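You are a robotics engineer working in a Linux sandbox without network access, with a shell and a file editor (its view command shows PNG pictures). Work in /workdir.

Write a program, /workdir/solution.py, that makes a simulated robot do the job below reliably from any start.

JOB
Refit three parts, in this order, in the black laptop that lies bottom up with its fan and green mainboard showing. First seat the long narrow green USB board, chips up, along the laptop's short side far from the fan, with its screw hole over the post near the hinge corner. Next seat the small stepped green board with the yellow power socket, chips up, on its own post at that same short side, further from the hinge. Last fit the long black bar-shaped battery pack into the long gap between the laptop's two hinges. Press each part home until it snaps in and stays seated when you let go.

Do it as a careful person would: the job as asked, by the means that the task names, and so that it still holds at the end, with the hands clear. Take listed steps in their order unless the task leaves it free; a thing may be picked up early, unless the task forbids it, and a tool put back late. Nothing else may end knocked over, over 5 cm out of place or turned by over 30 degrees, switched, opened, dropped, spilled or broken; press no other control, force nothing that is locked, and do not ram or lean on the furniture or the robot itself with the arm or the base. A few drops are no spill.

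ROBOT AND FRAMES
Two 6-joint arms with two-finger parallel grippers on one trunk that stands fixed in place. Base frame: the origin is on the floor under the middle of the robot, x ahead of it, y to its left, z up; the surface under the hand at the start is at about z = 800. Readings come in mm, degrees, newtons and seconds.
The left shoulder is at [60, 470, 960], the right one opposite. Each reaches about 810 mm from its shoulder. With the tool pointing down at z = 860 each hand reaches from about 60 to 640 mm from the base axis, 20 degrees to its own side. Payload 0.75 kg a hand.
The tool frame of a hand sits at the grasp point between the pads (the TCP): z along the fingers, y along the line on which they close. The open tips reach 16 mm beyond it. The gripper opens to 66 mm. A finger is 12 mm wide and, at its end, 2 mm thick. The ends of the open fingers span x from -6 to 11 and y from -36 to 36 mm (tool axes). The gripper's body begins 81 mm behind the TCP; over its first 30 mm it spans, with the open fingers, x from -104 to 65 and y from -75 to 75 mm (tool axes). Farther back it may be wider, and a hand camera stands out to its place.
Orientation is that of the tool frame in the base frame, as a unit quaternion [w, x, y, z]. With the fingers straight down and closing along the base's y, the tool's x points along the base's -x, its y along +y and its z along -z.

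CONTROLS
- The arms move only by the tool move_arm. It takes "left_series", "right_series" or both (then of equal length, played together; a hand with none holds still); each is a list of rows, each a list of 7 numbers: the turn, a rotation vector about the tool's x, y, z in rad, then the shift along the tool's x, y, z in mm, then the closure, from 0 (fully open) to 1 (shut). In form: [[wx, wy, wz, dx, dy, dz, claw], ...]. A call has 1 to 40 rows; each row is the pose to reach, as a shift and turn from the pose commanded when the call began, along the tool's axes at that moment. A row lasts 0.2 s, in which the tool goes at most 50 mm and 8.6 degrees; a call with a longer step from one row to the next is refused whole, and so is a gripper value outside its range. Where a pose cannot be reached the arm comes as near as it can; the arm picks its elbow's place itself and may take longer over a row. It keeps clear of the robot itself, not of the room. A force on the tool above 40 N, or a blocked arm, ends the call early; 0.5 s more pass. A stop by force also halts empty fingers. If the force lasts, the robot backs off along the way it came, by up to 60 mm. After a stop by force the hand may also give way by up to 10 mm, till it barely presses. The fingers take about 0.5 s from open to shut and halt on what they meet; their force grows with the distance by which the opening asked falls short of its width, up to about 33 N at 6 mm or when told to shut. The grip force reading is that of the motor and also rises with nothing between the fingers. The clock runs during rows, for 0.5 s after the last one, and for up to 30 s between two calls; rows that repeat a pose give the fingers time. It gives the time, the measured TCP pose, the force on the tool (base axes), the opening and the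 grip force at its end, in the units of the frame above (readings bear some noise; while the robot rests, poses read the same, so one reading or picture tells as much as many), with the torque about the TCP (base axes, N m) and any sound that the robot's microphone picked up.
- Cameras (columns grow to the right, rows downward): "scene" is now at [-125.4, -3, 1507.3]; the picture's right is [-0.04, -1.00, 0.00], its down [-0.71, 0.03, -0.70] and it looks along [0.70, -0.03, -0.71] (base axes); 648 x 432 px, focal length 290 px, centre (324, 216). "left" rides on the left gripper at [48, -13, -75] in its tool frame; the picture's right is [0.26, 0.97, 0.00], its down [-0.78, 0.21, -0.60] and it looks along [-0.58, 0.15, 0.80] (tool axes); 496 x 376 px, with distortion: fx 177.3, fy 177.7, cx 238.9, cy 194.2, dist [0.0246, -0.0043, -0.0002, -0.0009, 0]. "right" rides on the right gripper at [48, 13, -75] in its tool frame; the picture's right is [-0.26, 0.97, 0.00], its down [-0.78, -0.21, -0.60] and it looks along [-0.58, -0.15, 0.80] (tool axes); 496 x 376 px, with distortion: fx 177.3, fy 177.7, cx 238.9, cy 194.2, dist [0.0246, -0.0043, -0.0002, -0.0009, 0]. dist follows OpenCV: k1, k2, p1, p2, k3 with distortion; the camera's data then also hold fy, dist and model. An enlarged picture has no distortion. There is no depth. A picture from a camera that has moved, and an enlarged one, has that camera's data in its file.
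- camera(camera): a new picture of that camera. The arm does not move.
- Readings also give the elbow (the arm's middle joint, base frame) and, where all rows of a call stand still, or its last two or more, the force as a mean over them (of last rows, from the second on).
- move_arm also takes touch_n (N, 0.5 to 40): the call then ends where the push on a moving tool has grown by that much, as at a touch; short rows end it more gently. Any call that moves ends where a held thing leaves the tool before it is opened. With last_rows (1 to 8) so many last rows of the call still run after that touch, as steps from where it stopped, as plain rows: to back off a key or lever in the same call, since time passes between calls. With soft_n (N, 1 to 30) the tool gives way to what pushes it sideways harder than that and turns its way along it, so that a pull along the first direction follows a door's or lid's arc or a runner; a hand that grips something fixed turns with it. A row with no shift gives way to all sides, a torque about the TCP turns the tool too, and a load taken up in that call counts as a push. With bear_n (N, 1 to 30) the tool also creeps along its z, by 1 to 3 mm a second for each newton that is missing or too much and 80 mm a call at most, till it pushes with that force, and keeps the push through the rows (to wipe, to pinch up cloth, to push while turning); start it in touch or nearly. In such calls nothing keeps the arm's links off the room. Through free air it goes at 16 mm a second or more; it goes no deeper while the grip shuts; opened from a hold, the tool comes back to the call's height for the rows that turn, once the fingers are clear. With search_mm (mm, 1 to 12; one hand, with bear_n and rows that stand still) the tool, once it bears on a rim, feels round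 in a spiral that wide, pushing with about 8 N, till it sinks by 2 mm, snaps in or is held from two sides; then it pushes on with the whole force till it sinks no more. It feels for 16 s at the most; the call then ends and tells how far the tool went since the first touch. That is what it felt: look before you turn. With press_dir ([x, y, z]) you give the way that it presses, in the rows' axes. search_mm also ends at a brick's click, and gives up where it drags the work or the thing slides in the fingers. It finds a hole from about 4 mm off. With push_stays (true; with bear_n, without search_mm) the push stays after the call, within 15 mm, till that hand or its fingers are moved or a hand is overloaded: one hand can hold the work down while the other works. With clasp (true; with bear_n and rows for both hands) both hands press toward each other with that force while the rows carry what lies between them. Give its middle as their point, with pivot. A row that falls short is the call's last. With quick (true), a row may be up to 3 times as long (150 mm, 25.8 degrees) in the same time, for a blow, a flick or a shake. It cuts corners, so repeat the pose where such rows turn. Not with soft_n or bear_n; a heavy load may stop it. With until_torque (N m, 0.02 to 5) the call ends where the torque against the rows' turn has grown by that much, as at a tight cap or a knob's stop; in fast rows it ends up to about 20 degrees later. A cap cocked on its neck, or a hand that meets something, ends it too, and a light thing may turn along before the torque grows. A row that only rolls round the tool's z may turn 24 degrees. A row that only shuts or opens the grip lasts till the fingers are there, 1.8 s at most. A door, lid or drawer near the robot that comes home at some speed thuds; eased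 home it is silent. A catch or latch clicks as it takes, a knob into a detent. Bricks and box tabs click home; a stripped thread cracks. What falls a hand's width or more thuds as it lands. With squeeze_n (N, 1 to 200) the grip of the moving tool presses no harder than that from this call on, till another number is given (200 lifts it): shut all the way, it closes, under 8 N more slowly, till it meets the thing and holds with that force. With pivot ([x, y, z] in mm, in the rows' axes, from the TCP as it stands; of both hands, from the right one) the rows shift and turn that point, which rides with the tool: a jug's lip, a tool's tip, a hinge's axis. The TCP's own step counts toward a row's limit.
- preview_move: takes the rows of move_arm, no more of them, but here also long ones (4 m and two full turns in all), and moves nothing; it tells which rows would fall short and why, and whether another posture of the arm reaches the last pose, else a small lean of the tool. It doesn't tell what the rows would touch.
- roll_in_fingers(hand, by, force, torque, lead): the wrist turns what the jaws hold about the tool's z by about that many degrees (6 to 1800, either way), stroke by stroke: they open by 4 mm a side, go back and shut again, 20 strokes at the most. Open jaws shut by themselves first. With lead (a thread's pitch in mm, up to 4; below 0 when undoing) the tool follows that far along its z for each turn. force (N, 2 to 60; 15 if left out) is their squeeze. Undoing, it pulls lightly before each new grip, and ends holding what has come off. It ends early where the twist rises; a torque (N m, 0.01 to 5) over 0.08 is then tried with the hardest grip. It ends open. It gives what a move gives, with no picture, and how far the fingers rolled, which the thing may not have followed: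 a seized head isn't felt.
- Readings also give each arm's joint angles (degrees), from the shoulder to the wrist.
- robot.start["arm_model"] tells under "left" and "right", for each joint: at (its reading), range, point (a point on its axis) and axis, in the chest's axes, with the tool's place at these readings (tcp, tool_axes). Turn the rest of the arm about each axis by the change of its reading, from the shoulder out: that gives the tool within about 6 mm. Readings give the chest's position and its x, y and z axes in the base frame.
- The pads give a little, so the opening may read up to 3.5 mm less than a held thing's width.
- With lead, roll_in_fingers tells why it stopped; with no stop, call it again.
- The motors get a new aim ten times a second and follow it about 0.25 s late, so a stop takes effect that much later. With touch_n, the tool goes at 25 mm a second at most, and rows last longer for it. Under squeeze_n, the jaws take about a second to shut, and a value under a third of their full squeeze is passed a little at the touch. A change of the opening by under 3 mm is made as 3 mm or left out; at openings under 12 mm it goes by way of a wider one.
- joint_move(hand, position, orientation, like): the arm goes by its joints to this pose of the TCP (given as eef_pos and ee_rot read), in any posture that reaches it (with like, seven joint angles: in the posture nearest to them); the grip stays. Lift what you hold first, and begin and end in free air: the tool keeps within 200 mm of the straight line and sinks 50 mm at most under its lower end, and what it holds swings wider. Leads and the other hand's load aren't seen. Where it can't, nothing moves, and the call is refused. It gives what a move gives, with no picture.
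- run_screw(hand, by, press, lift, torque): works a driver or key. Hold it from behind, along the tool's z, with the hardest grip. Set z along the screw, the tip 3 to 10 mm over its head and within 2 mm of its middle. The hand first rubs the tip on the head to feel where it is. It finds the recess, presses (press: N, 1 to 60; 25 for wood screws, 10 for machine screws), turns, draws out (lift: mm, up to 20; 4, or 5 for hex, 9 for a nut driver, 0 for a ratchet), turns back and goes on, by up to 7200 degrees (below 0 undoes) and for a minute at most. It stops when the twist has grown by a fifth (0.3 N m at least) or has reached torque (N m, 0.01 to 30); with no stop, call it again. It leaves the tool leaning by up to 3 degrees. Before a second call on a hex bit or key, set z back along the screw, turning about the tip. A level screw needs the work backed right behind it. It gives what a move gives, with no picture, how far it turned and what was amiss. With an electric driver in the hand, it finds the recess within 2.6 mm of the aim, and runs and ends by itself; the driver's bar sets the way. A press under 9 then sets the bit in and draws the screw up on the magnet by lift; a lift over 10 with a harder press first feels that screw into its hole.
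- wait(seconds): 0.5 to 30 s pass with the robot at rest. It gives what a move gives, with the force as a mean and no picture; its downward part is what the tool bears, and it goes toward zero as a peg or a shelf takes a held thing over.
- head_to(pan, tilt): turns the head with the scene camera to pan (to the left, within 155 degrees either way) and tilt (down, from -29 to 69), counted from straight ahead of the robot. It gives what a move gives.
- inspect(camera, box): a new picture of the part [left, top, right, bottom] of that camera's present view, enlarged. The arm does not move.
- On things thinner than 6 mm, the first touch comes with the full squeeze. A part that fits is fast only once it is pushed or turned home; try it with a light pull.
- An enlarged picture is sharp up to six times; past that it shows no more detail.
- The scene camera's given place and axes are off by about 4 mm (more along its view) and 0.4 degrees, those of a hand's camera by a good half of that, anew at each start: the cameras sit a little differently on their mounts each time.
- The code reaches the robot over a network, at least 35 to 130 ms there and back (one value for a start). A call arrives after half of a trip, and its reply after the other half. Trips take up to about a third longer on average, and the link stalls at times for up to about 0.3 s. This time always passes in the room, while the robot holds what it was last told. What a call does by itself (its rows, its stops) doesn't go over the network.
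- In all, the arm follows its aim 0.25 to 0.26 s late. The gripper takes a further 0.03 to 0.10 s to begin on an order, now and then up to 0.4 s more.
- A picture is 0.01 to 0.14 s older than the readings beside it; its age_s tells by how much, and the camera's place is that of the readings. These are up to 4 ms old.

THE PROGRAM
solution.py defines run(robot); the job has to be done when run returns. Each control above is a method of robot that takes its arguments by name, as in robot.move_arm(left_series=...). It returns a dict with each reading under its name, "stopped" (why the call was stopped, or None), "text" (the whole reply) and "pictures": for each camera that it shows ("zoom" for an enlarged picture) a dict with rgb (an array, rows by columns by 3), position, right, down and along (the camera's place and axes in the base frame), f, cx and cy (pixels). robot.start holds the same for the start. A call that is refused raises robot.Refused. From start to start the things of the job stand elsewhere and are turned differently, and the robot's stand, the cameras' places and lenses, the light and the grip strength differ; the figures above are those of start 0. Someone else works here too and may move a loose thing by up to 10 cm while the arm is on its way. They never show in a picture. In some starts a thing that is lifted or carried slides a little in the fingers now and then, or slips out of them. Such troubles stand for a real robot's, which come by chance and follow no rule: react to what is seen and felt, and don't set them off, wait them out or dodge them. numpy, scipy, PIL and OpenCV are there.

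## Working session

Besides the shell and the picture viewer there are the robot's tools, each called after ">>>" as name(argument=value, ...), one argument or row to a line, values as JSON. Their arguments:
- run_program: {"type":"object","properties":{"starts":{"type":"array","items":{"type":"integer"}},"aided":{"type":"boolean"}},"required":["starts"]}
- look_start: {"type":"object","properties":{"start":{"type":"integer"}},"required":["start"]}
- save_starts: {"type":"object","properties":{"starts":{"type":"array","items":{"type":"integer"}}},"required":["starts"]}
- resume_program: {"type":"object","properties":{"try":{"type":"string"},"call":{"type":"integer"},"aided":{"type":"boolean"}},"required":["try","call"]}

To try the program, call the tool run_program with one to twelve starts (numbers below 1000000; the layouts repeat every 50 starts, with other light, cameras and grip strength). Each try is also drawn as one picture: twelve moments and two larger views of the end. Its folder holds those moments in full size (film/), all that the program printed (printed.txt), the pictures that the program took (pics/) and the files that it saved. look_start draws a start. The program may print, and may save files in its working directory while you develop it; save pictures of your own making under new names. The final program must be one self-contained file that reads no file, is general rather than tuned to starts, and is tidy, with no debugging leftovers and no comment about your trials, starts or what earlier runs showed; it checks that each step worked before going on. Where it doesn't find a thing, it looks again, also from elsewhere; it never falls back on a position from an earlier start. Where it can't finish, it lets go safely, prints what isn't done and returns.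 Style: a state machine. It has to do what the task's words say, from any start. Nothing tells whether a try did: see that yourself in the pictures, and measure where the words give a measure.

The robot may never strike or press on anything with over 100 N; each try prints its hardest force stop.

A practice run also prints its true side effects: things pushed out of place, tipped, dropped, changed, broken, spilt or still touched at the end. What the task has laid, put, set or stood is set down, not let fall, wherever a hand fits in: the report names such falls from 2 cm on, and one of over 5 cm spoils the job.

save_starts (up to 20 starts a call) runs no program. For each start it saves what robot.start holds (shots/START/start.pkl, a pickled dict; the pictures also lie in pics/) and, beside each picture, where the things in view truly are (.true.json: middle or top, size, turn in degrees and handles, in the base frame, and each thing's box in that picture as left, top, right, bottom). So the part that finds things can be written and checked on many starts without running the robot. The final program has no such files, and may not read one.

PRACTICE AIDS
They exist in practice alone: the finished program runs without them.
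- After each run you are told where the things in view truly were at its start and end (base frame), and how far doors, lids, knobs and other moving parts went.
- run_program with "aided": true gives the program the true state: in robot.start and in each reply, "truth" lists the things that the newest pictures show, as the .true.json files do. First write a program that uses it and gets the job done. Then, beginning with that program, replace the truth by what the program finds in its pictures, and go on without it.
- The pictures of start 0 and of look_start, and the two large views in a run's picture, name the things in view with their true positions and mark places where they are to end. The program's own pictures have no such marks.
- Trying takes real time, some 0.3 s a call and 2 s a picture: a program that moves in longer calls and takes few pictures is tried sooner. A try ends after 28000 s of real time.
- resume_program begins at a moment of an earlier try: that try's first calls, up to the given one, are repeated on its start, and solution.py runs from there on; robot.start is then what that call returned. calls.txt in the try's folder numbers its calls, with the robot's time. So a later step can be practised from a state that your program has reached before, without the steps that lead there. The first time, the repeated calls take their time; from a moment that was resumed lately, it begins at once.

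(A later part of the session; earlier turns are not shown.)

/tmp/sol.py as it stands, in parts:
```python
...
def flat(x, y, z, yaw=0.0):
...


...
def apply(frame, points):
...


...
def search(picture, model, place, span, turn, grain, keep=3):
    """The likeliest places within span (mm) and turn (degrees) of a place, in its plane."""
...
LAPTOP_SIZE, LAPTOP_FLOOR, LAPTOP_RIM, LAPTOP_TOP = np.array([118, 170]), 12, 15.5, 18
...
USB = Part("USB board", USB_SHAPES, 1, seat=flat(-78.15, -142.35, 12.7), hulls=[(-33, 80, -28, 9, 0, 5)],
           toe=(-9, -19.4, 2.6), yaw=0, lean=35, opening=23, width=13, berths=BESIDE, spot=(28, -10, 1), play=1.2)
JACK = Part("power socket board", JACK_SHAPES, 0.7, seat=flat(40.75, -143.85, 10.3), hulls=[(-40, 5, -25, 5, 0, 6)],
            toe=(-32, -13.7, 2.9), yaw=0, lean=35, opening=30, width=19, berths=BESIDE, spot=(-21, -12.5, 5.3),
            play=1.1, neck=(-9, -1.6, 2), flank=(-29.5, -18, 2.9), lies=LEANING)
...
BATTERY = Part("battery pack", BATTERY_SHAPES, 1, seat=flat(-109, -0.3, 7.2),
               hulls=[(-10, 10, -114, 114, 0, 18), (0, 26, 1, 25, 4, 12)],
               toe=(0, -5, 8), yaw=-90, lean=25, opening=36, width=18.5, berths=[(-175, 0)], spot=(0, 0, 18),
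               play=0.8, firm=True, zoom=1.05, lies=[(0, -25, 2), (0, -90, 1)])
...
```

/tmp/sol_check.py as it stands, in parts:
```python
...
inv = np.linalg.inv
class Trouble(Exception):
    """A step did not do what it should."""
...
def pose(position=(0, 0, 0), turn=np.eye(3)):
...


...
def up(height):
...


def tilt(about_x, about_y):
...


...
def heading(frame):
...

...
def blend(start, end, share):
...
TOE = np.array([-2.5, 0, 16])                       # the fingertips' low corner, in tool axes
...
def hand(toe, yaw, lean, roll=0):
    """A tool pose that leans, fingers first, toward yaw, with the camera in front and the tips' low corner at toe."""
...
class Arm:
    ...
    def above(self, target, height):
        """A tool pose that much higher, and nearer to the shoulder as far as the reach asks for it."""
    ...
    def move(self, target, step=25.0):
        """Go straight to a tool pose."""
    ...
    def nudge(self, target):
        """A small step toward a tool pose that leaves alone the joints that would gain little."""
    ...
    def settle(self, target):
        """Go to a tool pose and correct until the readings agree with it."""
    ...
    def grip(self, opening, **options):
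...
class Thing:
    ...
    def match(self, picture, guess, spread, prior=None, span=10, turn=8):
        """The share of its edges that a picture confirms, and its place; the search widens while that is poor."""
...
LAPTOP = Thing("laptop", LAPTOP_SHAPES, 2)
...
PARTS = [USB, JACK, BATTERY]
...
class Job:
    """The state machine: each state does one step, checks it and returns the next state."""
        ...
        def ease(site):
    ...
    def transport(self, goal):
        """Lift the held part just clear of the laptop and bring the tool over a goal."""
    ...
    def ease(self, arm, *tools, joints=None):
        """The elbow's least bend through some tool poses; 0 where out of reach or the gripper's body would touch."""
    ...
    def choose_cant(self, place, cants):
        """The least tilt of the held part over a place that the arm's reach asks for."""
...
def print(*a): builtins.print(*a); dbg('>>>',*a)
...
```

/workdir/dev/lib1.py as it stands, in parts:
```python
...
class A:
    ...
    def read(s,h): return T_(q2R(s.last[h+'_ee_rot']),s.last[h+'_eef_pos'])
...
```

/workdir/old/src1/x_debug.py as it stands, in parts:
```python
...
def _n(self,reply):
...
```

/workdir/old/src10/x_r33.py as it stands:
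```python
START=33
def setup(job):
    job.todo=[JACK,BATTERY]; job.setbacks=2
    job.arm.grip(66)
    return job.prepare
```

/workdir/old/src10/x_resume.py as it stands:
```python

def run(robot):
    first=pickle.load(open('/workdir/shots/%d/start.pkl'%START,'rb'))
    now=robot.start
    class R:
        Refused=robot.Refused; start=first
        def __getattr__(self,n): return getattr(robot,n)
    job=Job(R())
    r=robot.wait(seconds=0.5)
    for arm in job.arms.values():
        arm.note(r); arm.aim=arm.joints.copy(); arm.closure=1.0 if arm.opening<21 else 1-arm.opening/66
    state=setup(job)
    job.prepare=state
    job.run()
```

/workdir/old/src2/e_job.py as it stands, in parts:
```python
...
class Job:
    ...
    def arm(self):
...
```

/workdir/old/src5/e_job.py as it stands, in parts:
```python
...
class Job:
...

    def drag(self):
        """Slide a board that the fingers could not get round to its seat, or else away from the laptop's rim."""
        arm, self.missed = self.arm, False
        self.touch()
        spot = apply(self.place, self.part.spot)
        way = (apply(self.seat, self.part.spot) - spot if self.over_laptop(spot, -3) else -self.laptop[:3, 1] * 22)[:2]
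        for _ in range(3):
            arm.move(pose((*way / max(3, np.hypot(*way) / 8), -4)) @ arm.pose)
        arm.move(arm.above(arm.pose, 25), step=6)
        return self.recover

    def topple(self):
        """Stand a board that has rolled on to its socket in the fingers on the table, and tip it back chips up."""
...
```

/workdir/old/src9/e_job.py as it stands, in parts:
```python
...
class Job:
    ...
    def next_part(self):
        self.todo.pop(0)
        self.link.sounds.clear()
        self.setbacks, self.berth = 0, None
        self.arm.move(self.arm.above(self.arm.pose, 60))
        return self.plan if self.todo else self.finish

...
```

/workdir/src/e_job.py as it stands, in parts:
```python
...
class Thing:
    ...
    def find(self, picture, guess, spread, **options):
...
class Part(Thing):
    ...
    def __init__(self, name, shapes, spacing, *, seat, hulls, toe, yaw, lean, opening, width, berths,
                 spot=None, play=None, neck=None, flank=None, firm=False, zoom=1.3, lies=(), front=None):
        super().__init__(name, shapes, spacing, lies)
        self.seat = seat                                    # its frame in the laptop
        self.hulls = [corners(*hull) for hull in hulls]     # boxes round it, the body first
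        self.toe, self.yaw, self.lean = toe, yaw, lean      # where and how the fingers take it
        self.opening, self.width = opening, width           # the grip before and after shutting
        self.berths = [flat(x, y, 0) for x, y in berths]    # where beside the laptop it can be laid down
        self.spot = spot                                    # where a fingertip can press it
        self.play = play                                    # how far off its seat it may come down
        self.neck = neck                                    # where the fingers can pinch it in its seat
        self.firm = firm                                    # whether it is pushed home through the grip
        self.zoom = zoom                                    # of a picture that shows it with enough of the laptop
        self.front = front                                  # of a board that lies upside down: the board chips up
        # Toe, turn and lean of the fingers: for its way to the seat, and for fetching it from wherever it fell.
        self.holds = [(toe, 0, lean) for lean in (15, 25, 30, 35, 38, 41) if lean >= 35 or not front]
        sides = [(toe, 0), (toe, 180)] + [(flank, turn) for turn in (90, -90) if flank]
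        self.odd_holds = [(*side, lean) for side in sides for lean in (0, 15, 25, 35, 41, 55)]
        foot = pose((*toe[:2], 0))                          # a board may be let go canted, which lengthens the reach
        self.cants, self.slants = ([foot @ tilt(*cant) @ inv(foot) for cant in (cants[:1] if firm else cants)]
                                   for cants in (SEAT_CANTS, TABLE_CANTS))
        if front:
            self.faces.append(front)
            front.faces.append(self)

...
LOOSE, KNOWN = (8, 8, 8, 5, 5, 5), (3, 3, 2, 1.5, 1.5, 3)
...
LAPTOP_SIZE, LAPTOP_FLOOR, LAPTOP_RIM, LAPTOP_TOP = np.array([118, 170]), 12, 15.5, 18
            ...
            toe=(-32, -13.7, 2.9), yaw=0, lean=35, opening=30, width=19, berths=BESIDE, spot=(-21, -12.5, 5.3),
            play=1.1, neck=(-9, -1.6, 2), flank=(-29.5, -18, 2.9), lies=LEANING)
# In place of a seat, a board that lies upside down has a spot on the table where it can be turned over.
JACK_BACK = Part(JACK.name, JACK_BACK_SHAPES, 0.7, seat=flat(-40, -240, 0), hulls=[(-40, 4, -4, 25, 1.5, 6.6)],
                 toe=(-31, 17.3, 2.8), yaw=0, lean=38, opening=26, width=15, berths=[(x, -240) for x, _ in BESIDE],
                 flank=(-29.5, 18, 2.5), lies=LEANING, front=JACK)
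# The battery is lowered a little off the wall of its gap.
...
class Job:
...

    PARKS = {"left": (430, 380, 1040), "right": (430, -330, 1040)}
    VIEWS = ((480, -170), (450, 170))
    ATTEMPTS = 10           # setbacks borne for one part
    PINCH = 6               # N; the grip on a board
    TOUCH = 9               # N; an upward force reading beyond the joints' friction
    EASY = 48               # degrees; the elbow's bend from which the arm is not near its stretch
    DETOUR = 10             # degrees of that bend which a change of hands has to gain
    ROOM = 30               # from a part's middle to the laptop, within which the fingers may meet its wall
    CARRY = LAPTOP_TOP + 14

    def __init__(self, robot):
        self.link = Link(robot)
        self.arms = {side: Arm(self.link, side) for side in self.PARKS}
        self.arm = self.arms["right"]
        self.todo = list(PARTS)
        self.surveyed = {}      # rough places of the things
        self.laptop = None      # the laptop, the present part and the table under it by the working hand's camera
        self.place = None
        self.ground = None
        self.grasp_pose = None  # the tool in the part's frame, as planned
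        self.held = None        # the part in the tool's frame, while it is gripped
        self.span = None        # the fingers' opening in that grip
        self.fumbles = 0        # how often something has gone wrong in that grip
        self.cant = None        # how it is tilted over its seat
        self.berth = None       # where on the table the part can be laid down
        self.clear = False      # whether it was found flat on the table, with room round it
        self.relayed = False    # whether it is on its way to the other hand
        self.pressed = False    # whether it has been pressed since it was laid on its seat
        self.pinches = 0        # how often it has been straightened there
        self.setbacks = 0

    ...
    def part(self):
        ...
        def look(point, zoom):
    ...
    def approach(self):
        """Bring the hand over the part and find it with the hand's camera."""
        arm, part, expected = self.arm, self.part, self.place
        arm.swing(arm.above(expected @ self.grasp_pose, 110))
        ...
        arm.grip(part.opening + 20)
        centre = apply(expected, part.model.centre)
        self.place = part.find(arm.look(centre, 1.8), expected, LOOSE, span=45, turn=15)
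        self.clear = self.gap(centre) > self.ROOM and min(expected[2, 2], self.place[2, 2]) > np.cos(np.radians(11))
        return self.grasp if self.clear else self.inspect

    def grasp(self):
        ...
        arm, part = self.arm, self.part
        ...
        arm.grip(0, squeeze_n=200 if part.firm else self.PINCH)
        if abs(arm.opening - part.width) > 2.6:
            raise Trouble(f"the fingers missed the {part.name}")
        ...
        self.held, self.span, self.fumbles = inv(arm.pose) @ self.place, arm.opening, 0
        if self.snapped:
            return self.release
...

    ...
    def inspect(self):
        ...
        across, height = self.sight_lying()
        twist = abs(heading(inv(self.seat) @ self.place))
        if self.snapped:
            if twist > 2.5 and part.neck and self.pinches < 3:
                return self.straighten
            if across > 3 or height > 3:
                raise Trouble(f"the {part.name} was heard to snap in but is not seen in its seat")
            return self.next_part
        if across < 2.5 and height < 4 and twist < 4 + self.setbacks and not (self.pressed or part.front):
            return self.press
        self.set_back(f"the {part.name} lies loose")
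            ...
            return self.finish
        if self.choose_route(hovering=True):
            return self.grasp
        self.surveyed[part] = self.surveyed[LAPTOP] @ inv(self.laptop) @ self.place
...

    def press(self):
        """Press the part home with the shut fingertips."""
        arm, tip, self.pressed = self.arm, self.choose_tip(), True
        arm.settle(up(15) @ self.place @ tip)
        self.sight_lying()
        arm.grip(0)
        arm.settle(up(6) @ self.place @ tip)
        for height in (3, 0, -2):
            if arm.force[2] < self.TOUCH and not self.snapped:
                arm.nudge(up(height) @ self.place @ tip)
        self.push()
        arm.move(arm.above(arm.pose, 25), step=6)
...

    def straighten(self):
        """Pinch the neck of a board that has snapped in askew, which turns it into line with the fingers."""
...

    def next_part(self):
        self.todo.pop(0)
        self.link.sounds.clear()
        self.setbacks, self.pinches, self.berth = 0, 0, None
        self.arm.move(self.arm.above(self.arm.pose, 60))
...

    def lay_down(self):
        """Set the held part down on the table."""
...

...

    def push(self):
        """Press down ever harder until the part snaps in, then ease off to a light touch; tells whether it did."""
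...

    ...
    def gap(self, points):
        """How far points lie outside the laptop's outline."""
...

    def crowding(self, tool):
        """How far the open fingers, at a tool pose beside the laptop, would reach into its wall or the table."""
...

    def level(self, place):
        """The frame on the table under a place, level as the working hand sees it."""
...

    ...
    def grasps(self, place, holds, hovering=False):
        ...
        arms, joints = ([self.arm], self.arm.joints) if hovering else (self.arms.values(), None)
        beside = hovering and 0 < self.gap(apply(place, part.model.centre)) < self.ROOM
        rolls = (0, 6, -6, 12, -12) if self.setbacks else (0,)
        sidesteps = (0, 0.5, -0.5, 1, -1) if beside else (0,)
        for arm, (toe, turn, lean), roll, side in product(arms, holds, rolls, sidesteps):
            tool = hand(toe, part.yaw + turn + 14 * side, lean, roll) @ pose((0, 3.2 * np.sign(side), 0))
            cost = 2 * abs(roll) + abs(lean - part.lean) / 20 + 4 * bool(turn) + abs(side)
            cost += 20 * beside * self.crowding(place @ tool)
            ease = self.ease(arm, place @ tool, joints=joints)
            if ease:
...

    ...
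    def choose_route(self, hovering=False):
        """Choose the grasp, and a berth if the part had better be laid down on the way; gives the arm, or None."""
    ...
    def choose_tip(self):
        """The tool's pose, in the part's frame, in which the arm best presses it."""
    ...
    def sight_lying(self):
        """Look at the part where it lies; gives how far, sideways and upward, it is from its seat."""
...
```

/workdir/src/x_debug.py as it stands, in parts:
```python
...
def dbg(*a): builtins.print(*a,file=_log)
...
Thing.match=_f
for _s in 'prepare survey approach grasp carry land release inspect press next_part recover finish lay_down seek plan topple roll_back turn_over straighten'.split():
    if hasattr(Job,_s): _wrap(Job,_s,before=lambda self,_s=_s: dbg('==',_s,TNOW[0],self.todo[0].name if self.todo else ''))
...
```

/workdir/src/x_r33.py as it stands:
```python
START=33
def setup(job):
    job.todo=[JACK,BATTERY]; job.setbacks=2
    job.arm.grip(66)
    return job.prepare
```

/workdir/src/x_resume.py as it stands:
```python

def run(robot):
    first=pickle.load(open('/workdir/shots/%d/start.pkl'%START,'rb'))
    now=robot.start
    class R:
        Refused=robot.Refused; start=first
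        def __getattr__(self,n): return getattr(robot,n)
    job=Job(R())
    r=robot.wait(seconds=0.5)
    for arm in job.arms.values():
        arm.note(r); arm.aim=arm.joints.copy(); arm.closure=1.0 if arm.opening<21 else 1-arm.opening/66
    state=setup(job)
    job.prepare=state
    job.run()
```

```bash
cd /workdir && python3 - <<'E'
import glob,re,numpy as np
rows={'power':[], 'USB':[]}
for f in sorted(glob.glob('runs/*/log.txt')):
    r=int(f[5:8])
    if r<48: continue
    L=open(f).read().split('\n')
    for i,l in enumerate(L):
        if l.startswith('== press'):
            k=l.split()[3]
            if k not in rows: continue
            S=[];snap=False
            for m in L[i+1:i+40]:
                if 'snap' in m: snap=True
                if re.match(r'\d+ s ',m): S.append([np.array(x.split(),float) for x in re.findall(r'\[([^\]]*)\]',m)[:3]])
                if len(S)==2 or m.startswith('== rec'): break
            if len(S)==2: rows[k].append((f[5:-8],S[0][1][2],S[1][1][2],snap,S[0][0],S[1][2]))
for k,v in rows.items():
    a=np.array([(x[1],x[2]) for x in v if x[3]]); print(k,len(v),len(a),'before',np.percentile(abs(a[:,0]),[50,80,90,97,100]),'after',np.percentile(abs(a[:,1]),[50,80,90,97,100]))
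    for x in v:
        if abs(x[2])>2.2 or abs(x[1])>2.2 or not x[3]: print('  ',*x)
E
```

```text
power 63 63 before [0.8  1.7  2.36 3.4  3.6 ] after [1.    2.56  3.3   3.656 4.2  ]
   057_start102 3.4 2.6 True [ 0.  -0.1  1.1] [-23.2 -11.3  29.4]
   057_start110 -2.1 -3.4 True [0.1 0.5 1.2] [-19.9  -9.4  33.3]
   057_start118 -1.3 -2.5 True [0.6 0.  0.9] [-20.4  -7.7  36.1]
   060_start25 -0.7 -4.0 True [0.5 0.4 1. ] [-21.4 -10.   31. ]
   060_start27 -1.7 -2.4 True [-0.1  0.3  0.9] [-22.9 -10.2  26.9]
   061_start27 3.4 1.6 True [0.5 0.4 0.8] [-17.6  -5.6  29.4]
   062_start201 1.0 -3.6 True [0.3 0.4 1. ] [-16.8  -9.5  25.6]
   062_start209 0.1 -4.2 True [-0.1  0.1  0.8] [-15.8  -4.8  35.7]
   062_start212 2.9 2.8 True [-0.   0.2  1.2] [-19.5  -8.9  29.9]
   062_start221 0.2 -2.5 True [-0.   0.1  0.9] [-18.  -13.8  26.3]
   062_start227 -0.2 -2.7 True [0.  0.1 1. ] [-18.8  -8.   27.8]
   063_start229 -3.6 -3.5 True [ 0.2 -0.3  1.1] [-22.2  -9.9  30.4]
   064_start209 2.4 -0.6 True [0.5 0.2 1.1] [-20.9  -9.6  33.1]
   065_start252 2.9 2.7 True [0.4 0.3 1.1] [-19.  -13.9  29.7]
   065_start256 -2.6 -3.4 True [0.2 0.5 1.2] [-19.4 -12.5  32.9]
   065_start258 0.8 3.3 True [-0.2 -0.4  1.5] [-18.7 -14.7  35.2]
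   067_start39 -1.3 -3.3 True [0.3 0.4 0.9] [-16.2 -10.8  30.2]
   074_start0 -1.7 -3.0 True [0.1 0.5 1.1] [-19.9 -10.6  31.1]
USB 38 38 before [0.2   0.4   0.69  1.289 1.3  ] after [0.2   0.4   0.72  1.189 1.4  ]
```

```bash
cd /workdir && python3 - <<'E'
p='src/e_job.py'; s=open(p).read()
def rep(old,new):
    global s
    assert s.count(old)==1,(s.count(old),old); s=s.replace(old,new)
a=s.index('    def straighten(self):'); b=s.index('    def next_part(self):')
s=s[:a]+s[b:]
rep('''            if twist > 2.5 and part.neck and self.pinches < 3:
                return self.straighten
''','')
rep('''        twist = abs(heading(inv(self.seat) @ self.place))
        if self.snapped:''','''        if self.snapped:''')
rep('''            return self.next_part
        if across < 2.5''','''            return self.next_part
        twist = abs(heading(inv(self.seat) @ self.place))
        if across < 2.5''')
rep('''        self.pinches = 0        # how often it has been straightened there
''','')
rep('''self.setbacks, self.pinches, self.berth = 0, 0, None''','''self.setbacks, self.berth = 0, None''')
rep('''        self.neck = neck                                    # where the fingers can pinch it in its seat
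''','')
rep('''play=None, neck=None, flank''','''play=None, flank''')
rep('''play=1.1, neck=(-9, -1.6, 2), flank''','''play=1.1, flank''')
rep('''opening=26, width=15,''','''opening=26, width=13.5,''')
rep('''        if abs(arm.opening - part.width) > 2.6:''','''        if not -2.6 < arm.opening - part.width < 5:''')
open(p,'w').write(s)
E
sed -e 's/START=33/START=30/' src/x_r33.py > src/x_r30.py; ./mk src/x_debug.py src/x_resume.py src/x_r30.py
```

```text
(no output)
```

>>> resume_program(
  try="066_start30",
  call=160,
)

```text
start 30: the program ran to its end; ended at 500 s after 191 calls; force stops 0; side effects: none; picture: runs/076_start30/film.png
truly, at the start (base frame, mm): opened laptop middle [528.0, 172.0, 814.0], turned -82.0 degrees; laptop battery pack middle [333.0, 200.0, 809.0], turned -90.0 degrees; cooling fan middle [480.0, 278.0, 814.0], turned to -0.0 degrees (shut 0.0, open 360.0); laptop lid middle [536.0, 173.0, 803.0], turned to -0.0 degrees (shut 0.0, open 135.0); usb board middle [460.0, -99.0, 803.0], turned -90.0 degrees; black aerial lead middle [541.0, 74.0, 811.0]; grey aerial lead middle [547.0, 72.0, 811.0]; clock battery middle [558.0, 341.0, 819.0], turned -82.0 degrees; power jack board middle [578.0, -92.0, 803.0], turned -90.0 degrees
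truly, at the end (base frame, mm): opened laptop middle [528.0, 173.0, 814.0], turned -82.0 degrees; cooling fan middle [480.0, 279.0, 814.0], turned to -0.0 degrees (shut 0.0, open 360.0); clock battery middle [558.0, 342.0, 819.0], turned -82.0 degrees; laptop battery pack middle [333.0, 200.0, 809.0], turned -90.0 degrees; laptop lid middle [536.0, 174.0, 803.0], turned to -0.0 degrees (shut 0.0, open 135.0); wireless card middle [662.0, -248.0, 801.0], turned -78.0 degrees; black aerial lead middle [541.0, 74.0, 811.0]; grey aerial lead middle [547.0, 73.0, 811.0]; usb board middle [494.0, 15.0, 815.0], turned -82.0 degrees; power jack board middle [573.0, -3.0, 810.0], turned -80.0 degrees; red tester screwdriver middle [800.0, -338.0, 811.0], turned -123.0 degrees
truly, parts that move: cooling fan turns from 0 (shut) to 360 (open) degrees: -0 at the start, -0 to -0 on the way, -0 at the end; laptop lid turns from 0 (shut) to 135 (open) degrees: -0 at the start, -0 to -0 on the way, -0 at the end; right top drawer slides from 0 (shut) to 340 (open) mm: 0 at the start, 0 to 0 on the way, 0 at the end
the power socket board lies loose
lay_down: the right arm was stopped: stopped in row 7 (right hand): the held thing left the tool; the commanded pose is now the measured one
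the power socket board lies loose
grasp: the fingers missed the power socket board
the power socket board lies loose
grasp: the hand does not come down where it should
the power socket board lies loose
Not done: power socket board, battery pack
```

```bash
cd /workdir && ./lq 076 30 "" "== next_part"
```

```text
== prepare 216.6 jack
cal left True 0.94 [3.56 -1.14 -1.38 -0.08 -0 0.12]
cal right True 0.94 [0.2 1.63 0.58 -0 0.01 0.01]
spot jack 6 ('', [587.45, 15.9 , 809.05, 5.66, -26.35, 30.03])) 0.93*14
plan right lean 15 True [41, 0]
15 s 0.78 0.77*10 [-6.1 -23.1 -1.2] [6.6 -25.6 23.2] toe [-9 -22.1 50.2] F [-12.86 -9.75 1.43] 39.2
>>> the jack lies loose
grasp_pose [14 -11 103] bend 27
== grasp 249.0 jack
(8) 23 g 0.86*4 [-2.9 -0.7 -0.2] [-8.3 -6.7 12.8] F [-10.63 -8.81 2.01] 18.5
== lay_down 280.4 jack
cant [0 0] bend 71 now [39 69 24 11 65 80]
>>> lay_down: the right arm was stopped: stopped in row 7 (right hand): the held thing left the tool
spot jack 27 ('', [575.11, 15.4 , 800 , 0 , 0 , 43.28])) 0.85
plan right lean 42 True [56, 0]
32 s 0.86 0.90*4 [-11 -24.5 -6.1] [8.4 -4.8 35.4] toe [-56.9 -11.7 62.9] F [0.02 -0.56 0.14] 40.2
>>> the jack lies loose
grasp_pose [2 -36 -15] bend 47
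== grasp 327.9 jack
(6) 38 g 0.82 [-0.5 -0.3 -0.2] [-0.2 0.2 0] F [-7.37 -6.42 4.61] 31.0
>>> grasp: the fingers missed the jack
spot jack 42 ('', [602.6 , 9.75, 808.32, 16.89, -16.61, 8.5])) 0.89*13
plan right lean 15 True [52, 0]
47 s 0.88 0.86*4 [-2.8 -24.3 -1.1] [17.1 -15.1 0.8] toe [-3.5 -3 47.7] F [-13.5 -12.13 1.11] 41.3
>>> the jack lies loose
grasp_pose [8 -14 13] bend 47
== grasp 395.5 jack
(30) 77 g 0.87*4 [0.2 3 4.6] [-9.7 9.3 -5] F [-13.15 -11.09 3.58] 31.3
>>> grasp: the hand does not come down where it should
spot jack 81 ('', [599.63, 9.89, 805.12, 28.15, -0.22, 9.91])) 0.85*18
plan right lean 30 True [56, 0]
86 s 0.86 0.84*4 [-2.1 -25.9 -3] [29.3 -0.7 1.6] toe [-18.2 6 53.7] F [-4.46 -3.05 -1.09] 40.3
>>> the jack lies loose
== finish 489.6 jack
>>> Not done: jack, bat
```

```bash
cd /workdir && r=runs/076_start30; python3 dev/mont.py 4 0.62 $r/v015.jpg $r/v022.jpg $r/v023.jpg $r/v032.jpg $r/v038.jpg $r/v047.jpg $r/v060.jpg $r/v086.jpg; ./lg 076 30 "grasp_pose" "== lay" | head -14;  ./lg 076 30 "== grasp 395" | head -14
```

```text
grasp_pose [14 -11 103] bend 27
== grasp 249.0 jack
16 g 0.77*10 [17.3 -4.6 46.6] [-5.4 -0.9 11.4] F [-5.3 -3.82 2.39] 30.4
17 g 0.81 [4.9 0.5 16.6] [0.1 0.2 0] F [-12.07 -9.57 -2.2] 30.4
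18 g 0.81 [2.1 -0.8 6.7] [-0.3 0.2 -0.3] F [-11.91 -9.58 -0.92] 30.4
19 g 0.79 [0.8 -0.9 4.4] [-0.3 0.5 -0.1] F [11.9 9.01 1.11] 30.4
20 g 0.83 [-1.2 -0.3 4] [0.5 0.3 -0] F [-5.51 -5.74 1.82] 30.4
21 g 0.83 [-1.9 -0.5 1.3] [0.5 0.3 0.6] F [-9.88 -8.47 2.7] 30.4
22 g 0.83 [-1.9 -0.5 1.1] [0.7 0.4 0.7] F [-12.21 -10.31 2.69] 30.4
 search jack 23 0.23>0.86 4 off [-6.07 6.78 -2.53 5.53 7.02 14.17] 0.1s
23 g 0.86*4 [-2.9 -0.7 -0.2] [-8.3 -6.7 12.8] F [-10.63 -8.81 2.01] 18.5
== grasp 395.5 jack
48 g 0.85 [27.4 12.7 44.2] [-8.1 3.6 9.4] F [-9.23 -8.84 0.95] 31.3
49 g 0.87 [5.8 3.5 15.2] [0 0.2 0.8] F [3.48 4.3 4.53] 31.3
50 g 0.86 [2.6 1.4 7] [0.3 0.2 0.2] F [0.54 0.24 -0.95] 31.3
51 g 0.87 [2.1 1.8 7.1] [0.2 0.1 -0.1] F [-7.61 -7.5 -2.52] 31.3
52 g 0.86 [2.1 2.4 7.4] [0.3 0.1 0] F [-3.14 -2.29 -1.32] 31.3
53 g 0.87 [1.7 1.7 7.7] [0.1 -0.3 -0.5] F [-7.38 -7.06 -2.19] 31.3
54 g 0.87 [2.2 1.9 8] [-0 -0.2 -0] F [2.55 1.74 -1.55] 31.3
55 g 0.87 [2.4 2.1 8.3] [0 -0.1 -0] F [-0.49 -0.95 -2.39] 31.3
56 g 0.87 [2.5 2.3 8.5] [0.1 0 0] F [-0.12 -1.01 -2.47] 31.3
57 g 0.88 [3 1.9 8.8] [-0.2 0 -0.1] F [-0.3 -1.19 -2.69] 31.3
58 g 0.86 [3 2.1 9] [-0.2 -0 -0.1] F [-4.51 -4.78 -3.08] 31.3
59 g 0.87 [1.9 3.1 9.4] [-0.1 -0.5 0.2] F [-9.43 -7.86 -2.46] 31.3
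60 g 0.88 [3.1 2.6 9.7] [-0.2 -0.1 -0.1] F [6.01 4.64 -1.48] 31.3
```

View /workdir/pics/m.png

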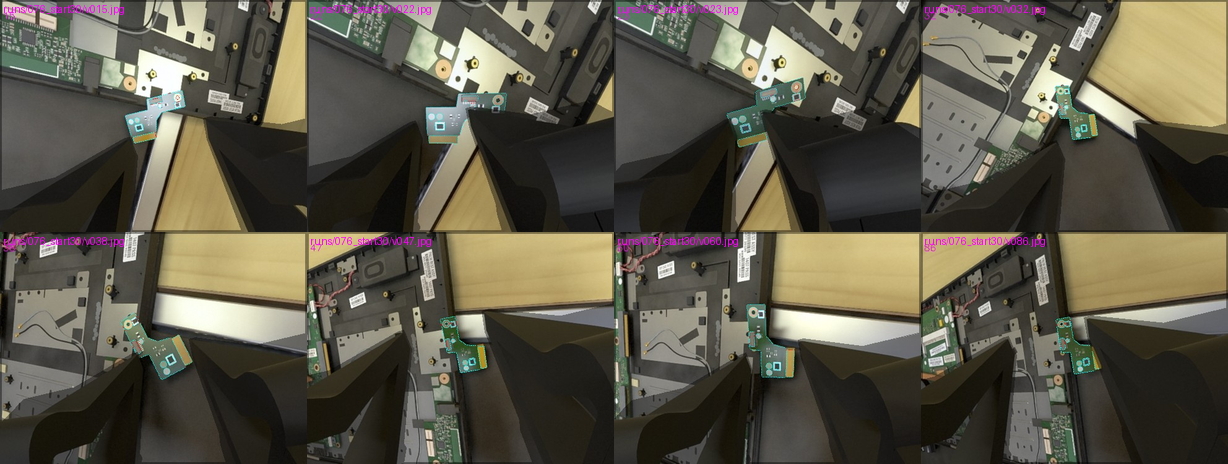

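```bash
cd /workdir && python3 - <<'E'
import sys,re,glob; sys.path[:0]=['/tmp']
import numpy as np, sol
from sol import *
out={}
for f in sorted(glob.glob('runs/06[0-5]*/log.txt')):
    t=open(f).read(); P={}
    for name,key in (('laptop','laptop'),('USB board','usb'),('power socket board','jack'),('battery pack','bat')):
        m=re.search(r'spot %s \d+ \[([^\]]*)\]'%name,t)
        if m: v=np.array(m.group(1).split(),float); P[key]=flat(*v[:3],v[5])
    if len(P)<4: continue
    g=[(np.abs(apply(inv(P['laptop'])@P[k],p)[:2])-LAPTOP_SIZE).max() for k,part in (('usb',USB),('jack',JACK),('bat',BATTERY)) for p in (part.toe,part.model.centre)]
    out[int(f.split('start')[1].split('/')[0])%50]=np.round(g)
print(len(out)); a=np.array(list(out.values())); print(np.sort(a,axis=0)[:5])
E
```

```text
23
[[39. 37. 37. 28. 49. 42.]
 [44. 37. 38. 32. 53. 44.]
 [44. 38. 52. 50. 54. 46.]
 [45. 43. 56. 54. 57. 48.]
 [52. 43. 59. 56. 58. 49.]]
```

```bash
cd /workdir && python3 - <<'E'
p='src/e_job.py'; s=open(p).read()
def rep(old,new):
    global s
    assert s.count(old)==1,(s.count(old),old); s=s.replace(old,new)
a=s.index('    def crowding(self'); b=s.index('    def level(self')
s=s[:a]+s[b:]
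rep('''        beside = hovering and 0 < self.gap(apply(place, part.model.centre)) < self.ROOM
        rolls = (0, 6, -6, 12, -12) if self.setbacks else (0,)
        sidesteps = (0, 0.5, -0.5, 1, -1) if beside else (0,)
        for arm, (toe, turn, lean), roll, side in product(arms, holds, rolls, sidesteps):
            tool = hand(toe, part.yaw + turn + 14 * side, lean, roll) @ pose((0, 3.2 * np.sign(side), 0))
            cost = 2 * abs(roll) + abs(lean - part.lean) / 20 + 4 * bool(turn) + abs(side)
            cost += 20 * beside * self.crowding(place @ tool)
''','''        rolls = (0, 6, -6, 12, -12) if self.setbacks else (0,)
        for arm, (toe, turn, lean), roll in product(arms, holds, rolls):
            tool = hand(toe, part.yaw + turn, lean, roll)
            cost = 2 * abs(roll) + abs(lean - part.lean) / 20 + 4 * bool(turn)
''')
rep('''        centre = apply(expected, part.model.centre)
        self.place = part.find(arm.look(centre, 1.8), expected, LOOSE, span=45, turn=15)
        self.clear = self.gap(centre) > self.ROOM and min(expected[2, 2], self.place[2, 2]) > np.cos(np.radians(11))
''','''        self.place = part.find(arm.look(apply(expected, part.model.centre), 1.8), expected, LOOSE, span=45, turn=15)
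        lies_flat = min(expected[2, 2], self.place[2, 2]) > np.cos(np.radians(11))
        self.clear = lies_flat and self.gap(apply(expected, part.toe)) > self.ROOM
''')
rep('''    ROOM = 30               # from a part's middle to the laptop, within which the fingers may meet its wall''',
    '''    ROOM = 30               # what the open fingers need between the grip and the laptop's wall''')
rep('''        if self.choose_route(hovering=True):
''','''        toe = apply(self.place, part.toe)
        if 0 < self.gap(toe) < self.ROOM and apply(inv(self.laptop), toe)[2] < LAPTOP_FLOOR:
            return self.drag
        if self.choose_route(hovering=True):
''')
rep('''        arm, tip, self.pressed = self.arm, self.choose_tip(), True
        arm.settle(up(15) @ self.place @ tip)
        self.sight_lying()
        arm.grip(0)
        arm.settle(up(6) @ self.place @ tip)
        for height in (3, 0, -2):
            if arm.force[2] < self.TOUCH and not self.snapped:
                arm.nudge(up(height) @ self.place @ tip)
''','''        arm, tool, self.pressed = self.arm, self.point(), True
        for height in (3, 0, -2):
            if arm.force[2] < self.TOUCH and not self.snapped:
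                arm.nudge(up(height) @ tool)
''')
rep('''    def lay_down(self):''','''    def drag(self):
        """Draw a part that lies against the laptop's wall away from it, under the shut fingertips."""
        arm, part, tool = self.arm, self.part, self.point()
        spot = apply(inv(self.laptop) @ self.place, part.spot)
        outside = np.abs(spot[:2]) - LAPTOP_SIZE
        outward = np.sign(spot[:2]) * (outside == outside.max())
        for distance in (0, 40):
            arm.move(pose(self.laptop[:3, :3] @ (*distance * outward, part.spot[2] - spot[2] - 6)) @ tool, step=3)
        arm.move(arm.above(arm.pose, 25), step=6)
        return self.recover

    def lay_down(self):''')
rep('''    def push(self):''','''    def point(self):
        """Bring the shut fingertips just over the part's spot; gives the tool's pose in which they touch it."""
        arm, tip = self.arm, self.choose_tip()
        arm.settle(up(15) @ self.place @ tip)
        self.sight_lying()
        arm.grip(0)
        arm.settle(up(6) @ self.place @ tip)
        return self.place @ tip

    def push(self):''')
rep('''[(flank, turn) for turn in (90, -90) if flank]''','''[(np.add(flank, (0, -turn / 40, 0)), turn) for turn in (90, -90) if flank]''')
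rep('''flank=(-29.5, -18, 2.9)''','''flank=(-29.5, -19.5, 2.5)''')
rep('''                 flank=(-29.5, 18, 2.5), lies''','''                 spot=(-29, 15, 6.6), flank=(-29.5, 17.5, 2.8), lies''')
open(p,'w').write(s)
E
sed -i 's/turn_over straighten/turn_over drag/' src/x_debug.py; awk 'length>120{print FILENAME": "FNR}' src/[a-e]_*.py; ./mk src/x_debug.py src/x_resume.py src/x_r30.py
```

```text
(no output)
```

>>> resume_program(
  try="066_start30",
  call=160,
)

```text
start 30: the program ran to its end; ended at 433 s after 164 calls; force stops 0; side effects: none; picture: runs/077_start30/film.png
truly, at the start (base frame, mm): opened laptop middle [528.0, 172.0, 814.0], turned -82.0 degrees; laptop battery pack middle [333.0, 200.0, 809.0], turned -90.0 degrees; cooling fan middle [480.0, 278.0, 814.0], turned to -0.0 degrees (shut 0.0, open 360.0); laptop lid middle [536.0, 173.0, 803.0], turned to -0.0 degrees (shut 0.0, open 135.0); usb board middle [460.0, -99.0, 803.0], turned -90.0 degrees; black aerial lead middle [541.0, 74.0, 811.0]; grey aerial lead middle [547.0, 72.0, 811.0]; clock battery middle [558.0, 341.0, 819.0], turned -82.0 degrees; power jack board middle [578.0, -92.0, 803.0], turned -90.0 degrees
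truly, at the end (base frame, mm): opened laptop middle [528.0, 172.0, 814.0], turned -82.0 degrees; cooling fan middle [480.0, 278.0, 814.0], turned to 0.0 degrees (shut 0.0, open 360.0); clock battery middle [557.0, 341.0, 819.0], turned -82.0 degrees; laptop battery pack middle [428.0, 159.0, 816.0], turned -82.0 degrees; laptop lid middle [536.0, 173.0, 803.0], turned to -0.0 degrees (shut 0.0, open 135.0); wireless card middle [662.0, -248.0, 801.0], turned -78.0 degrees; usb board middle [493.0, 15.0, 815.0], turned -82.0 degrees; red tester screwdriver middle [800.0, -338.0, 811.0], turned -123.0 degrees; power jack board middle [571.0, 23.0, 814.0], turned -82.0 degrees
truly, parts that move: cooling fan turns from 0 (shut) to 360 (open) degrees: -0 at the start, -0 to -0 on the way, 0 at the end; laptop lid turns from 0 (shut) to 135 (open) degrees: -0 at the start, -0 to -0 on the way, -0 at the end; right top drawer slides from 0 (shut) to 340 (open) mm: 0 at the start, 0 to 0 on the way, 0 at the end
the power socket board lies loose
All three parts are seated.
```

```bash
cd /workdir && ./lq 077 30 "" "== next_part" | awk '/^[0-9]+ s /{if(p)next;p=1;print;next}{p=0;print}'
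```

```text
== prepare 216.6 jack
cal left True 0.94 [3.56 -1.14 -1.38 -0.08 -0 0.12]
cal right True 0.94 [0.2 1.62 0.58 -0 0.01 0.01]
spot jack 6 ('', [587.71, 15.48, 807.46, 4.81, -21.45, 28.58])) 0.75*13
plan right lean 15 True [55, 0]
15 s 0.85 0.88*4 [-5.8 -22.9 -2.4] [5.5 -24.8 23.4] toe [-6.7 -18.2 47.8] F [-4.51 -3.75 2.94] 39.2
>>> the jack lies loose
== drag 248.7 jack
tip -3 lean 19 bend 60
17 s 0.83 0.95 [-5.8 -23.1 -1.9] [4.8 -25.2 23.1] toe [-16.7 -14.9 17.3] F [-2.79 -4.17 -1.81] 39.2
spot jack 21 ('', [578.02, -20.16, 800 , 0 , 0 , 25.95])) 0.89
plan right lean 41 False [57, 37]
grasp_pose [-0 -41 -0] bend 71
== grasp 296.4 jack
(8) 32 g 0.83 [-0.3 -0 -2.2] [0.9 0.1 1.1] F [-4.41 -5.02 4.13] 20.2
== carry 321.9 jack
cant [8 -3] bend 49 now [46 49 72 -39 27 -128]
== land 325.8 jack
cant [8 -3] bend 50 now [52 58 49 -40 43 -111]
33 s 0.82 0.83*4 [-0.5 -2.6 22] [4.3 -2.9 2.8] toe [-32.4 -13.7 0.7] F [-13.51 -19.71 3.8] 20.2
== release 332.4 jack
39 s 0.83 0.81 [-0.1 -0.1 1.5] [-0.1 -2.4 -0.1] toe [-31.6 -11.8 30.9] F [1.96 1.76 -7.87] 40.2
== press 338.6 jack
tip 29 lean 42 bend 55
41 s 0.85*4 0.85*4 [0.1 0.1 0.8] [-0.9 -3.9 -0.2] toe [-16.6 -14.3 25.3] F [-4.74 -5.84 -2.75] 40.2
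 !! 357.1 move_arm ['heard: snap'] snap None
43 s 0.80 0.84 [0 0 -0] [-0.5 -0.2 0.1] toe [-18.7 -11.1 35] F [13.36 14.29 -6.77] 40.0
```

```bash
cd /workdir && cat > src/x_rdrop.py <<'E'

_init=Job.__init__
def _i(self,robot): _init(self,robot); self.todo=[PARTS[k] for k in WHICH]
Job.__init__=_i
_carry=Job.carry; _n={}; _rng=[]
def carry(self):
    if not _rng: _rng.append(np.random.default_rng(int(self.surveyed[LAPTOP][0,3]*100)))
    n=_n[self.part.name]=_n.get(self.part.name,-1)+1; r=_rng[0]
    if n>=DROPS[PARTS.index(self.part)]: return _carry(self)
    A=self.arm; over = up(self.CARRY) @ self.level(self.seat)
    goal=over @ self.choose_cant(over, self.part.cants) @ inv(self.held)
    f=r.uniform(.3,1); T=blend(A.pose,goal,f); self.transport(T); T=A.pose
    k=(.3,1,.3)[PARTS.index(self.part)]
    for _ in range(20):
        o=k*np.r_[r.normal(0,(25,8,20))]; toe=pose(apply(T,TOE)); G=up(8*k)@toe@flat(0,0,0,o[2])@tilt(o[0],-abs(o[1]))@inv(toe)@T
        if self.ease(A,G,joints=A.joints)>15: A.move(G); break
    dbg('DROP',round(f,2),o.round())
    A.grip(self.part.opening); A.grip(0)
    raise Trouble('dropped')
Job.carry=carry
E
echo "WHICH=[1]; DROPS=[0,2,0]" > src/x_w.py; ./mk src/x_debug.py src/x_w.py src/x_rdrop.py
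```

```text
(no output)
```

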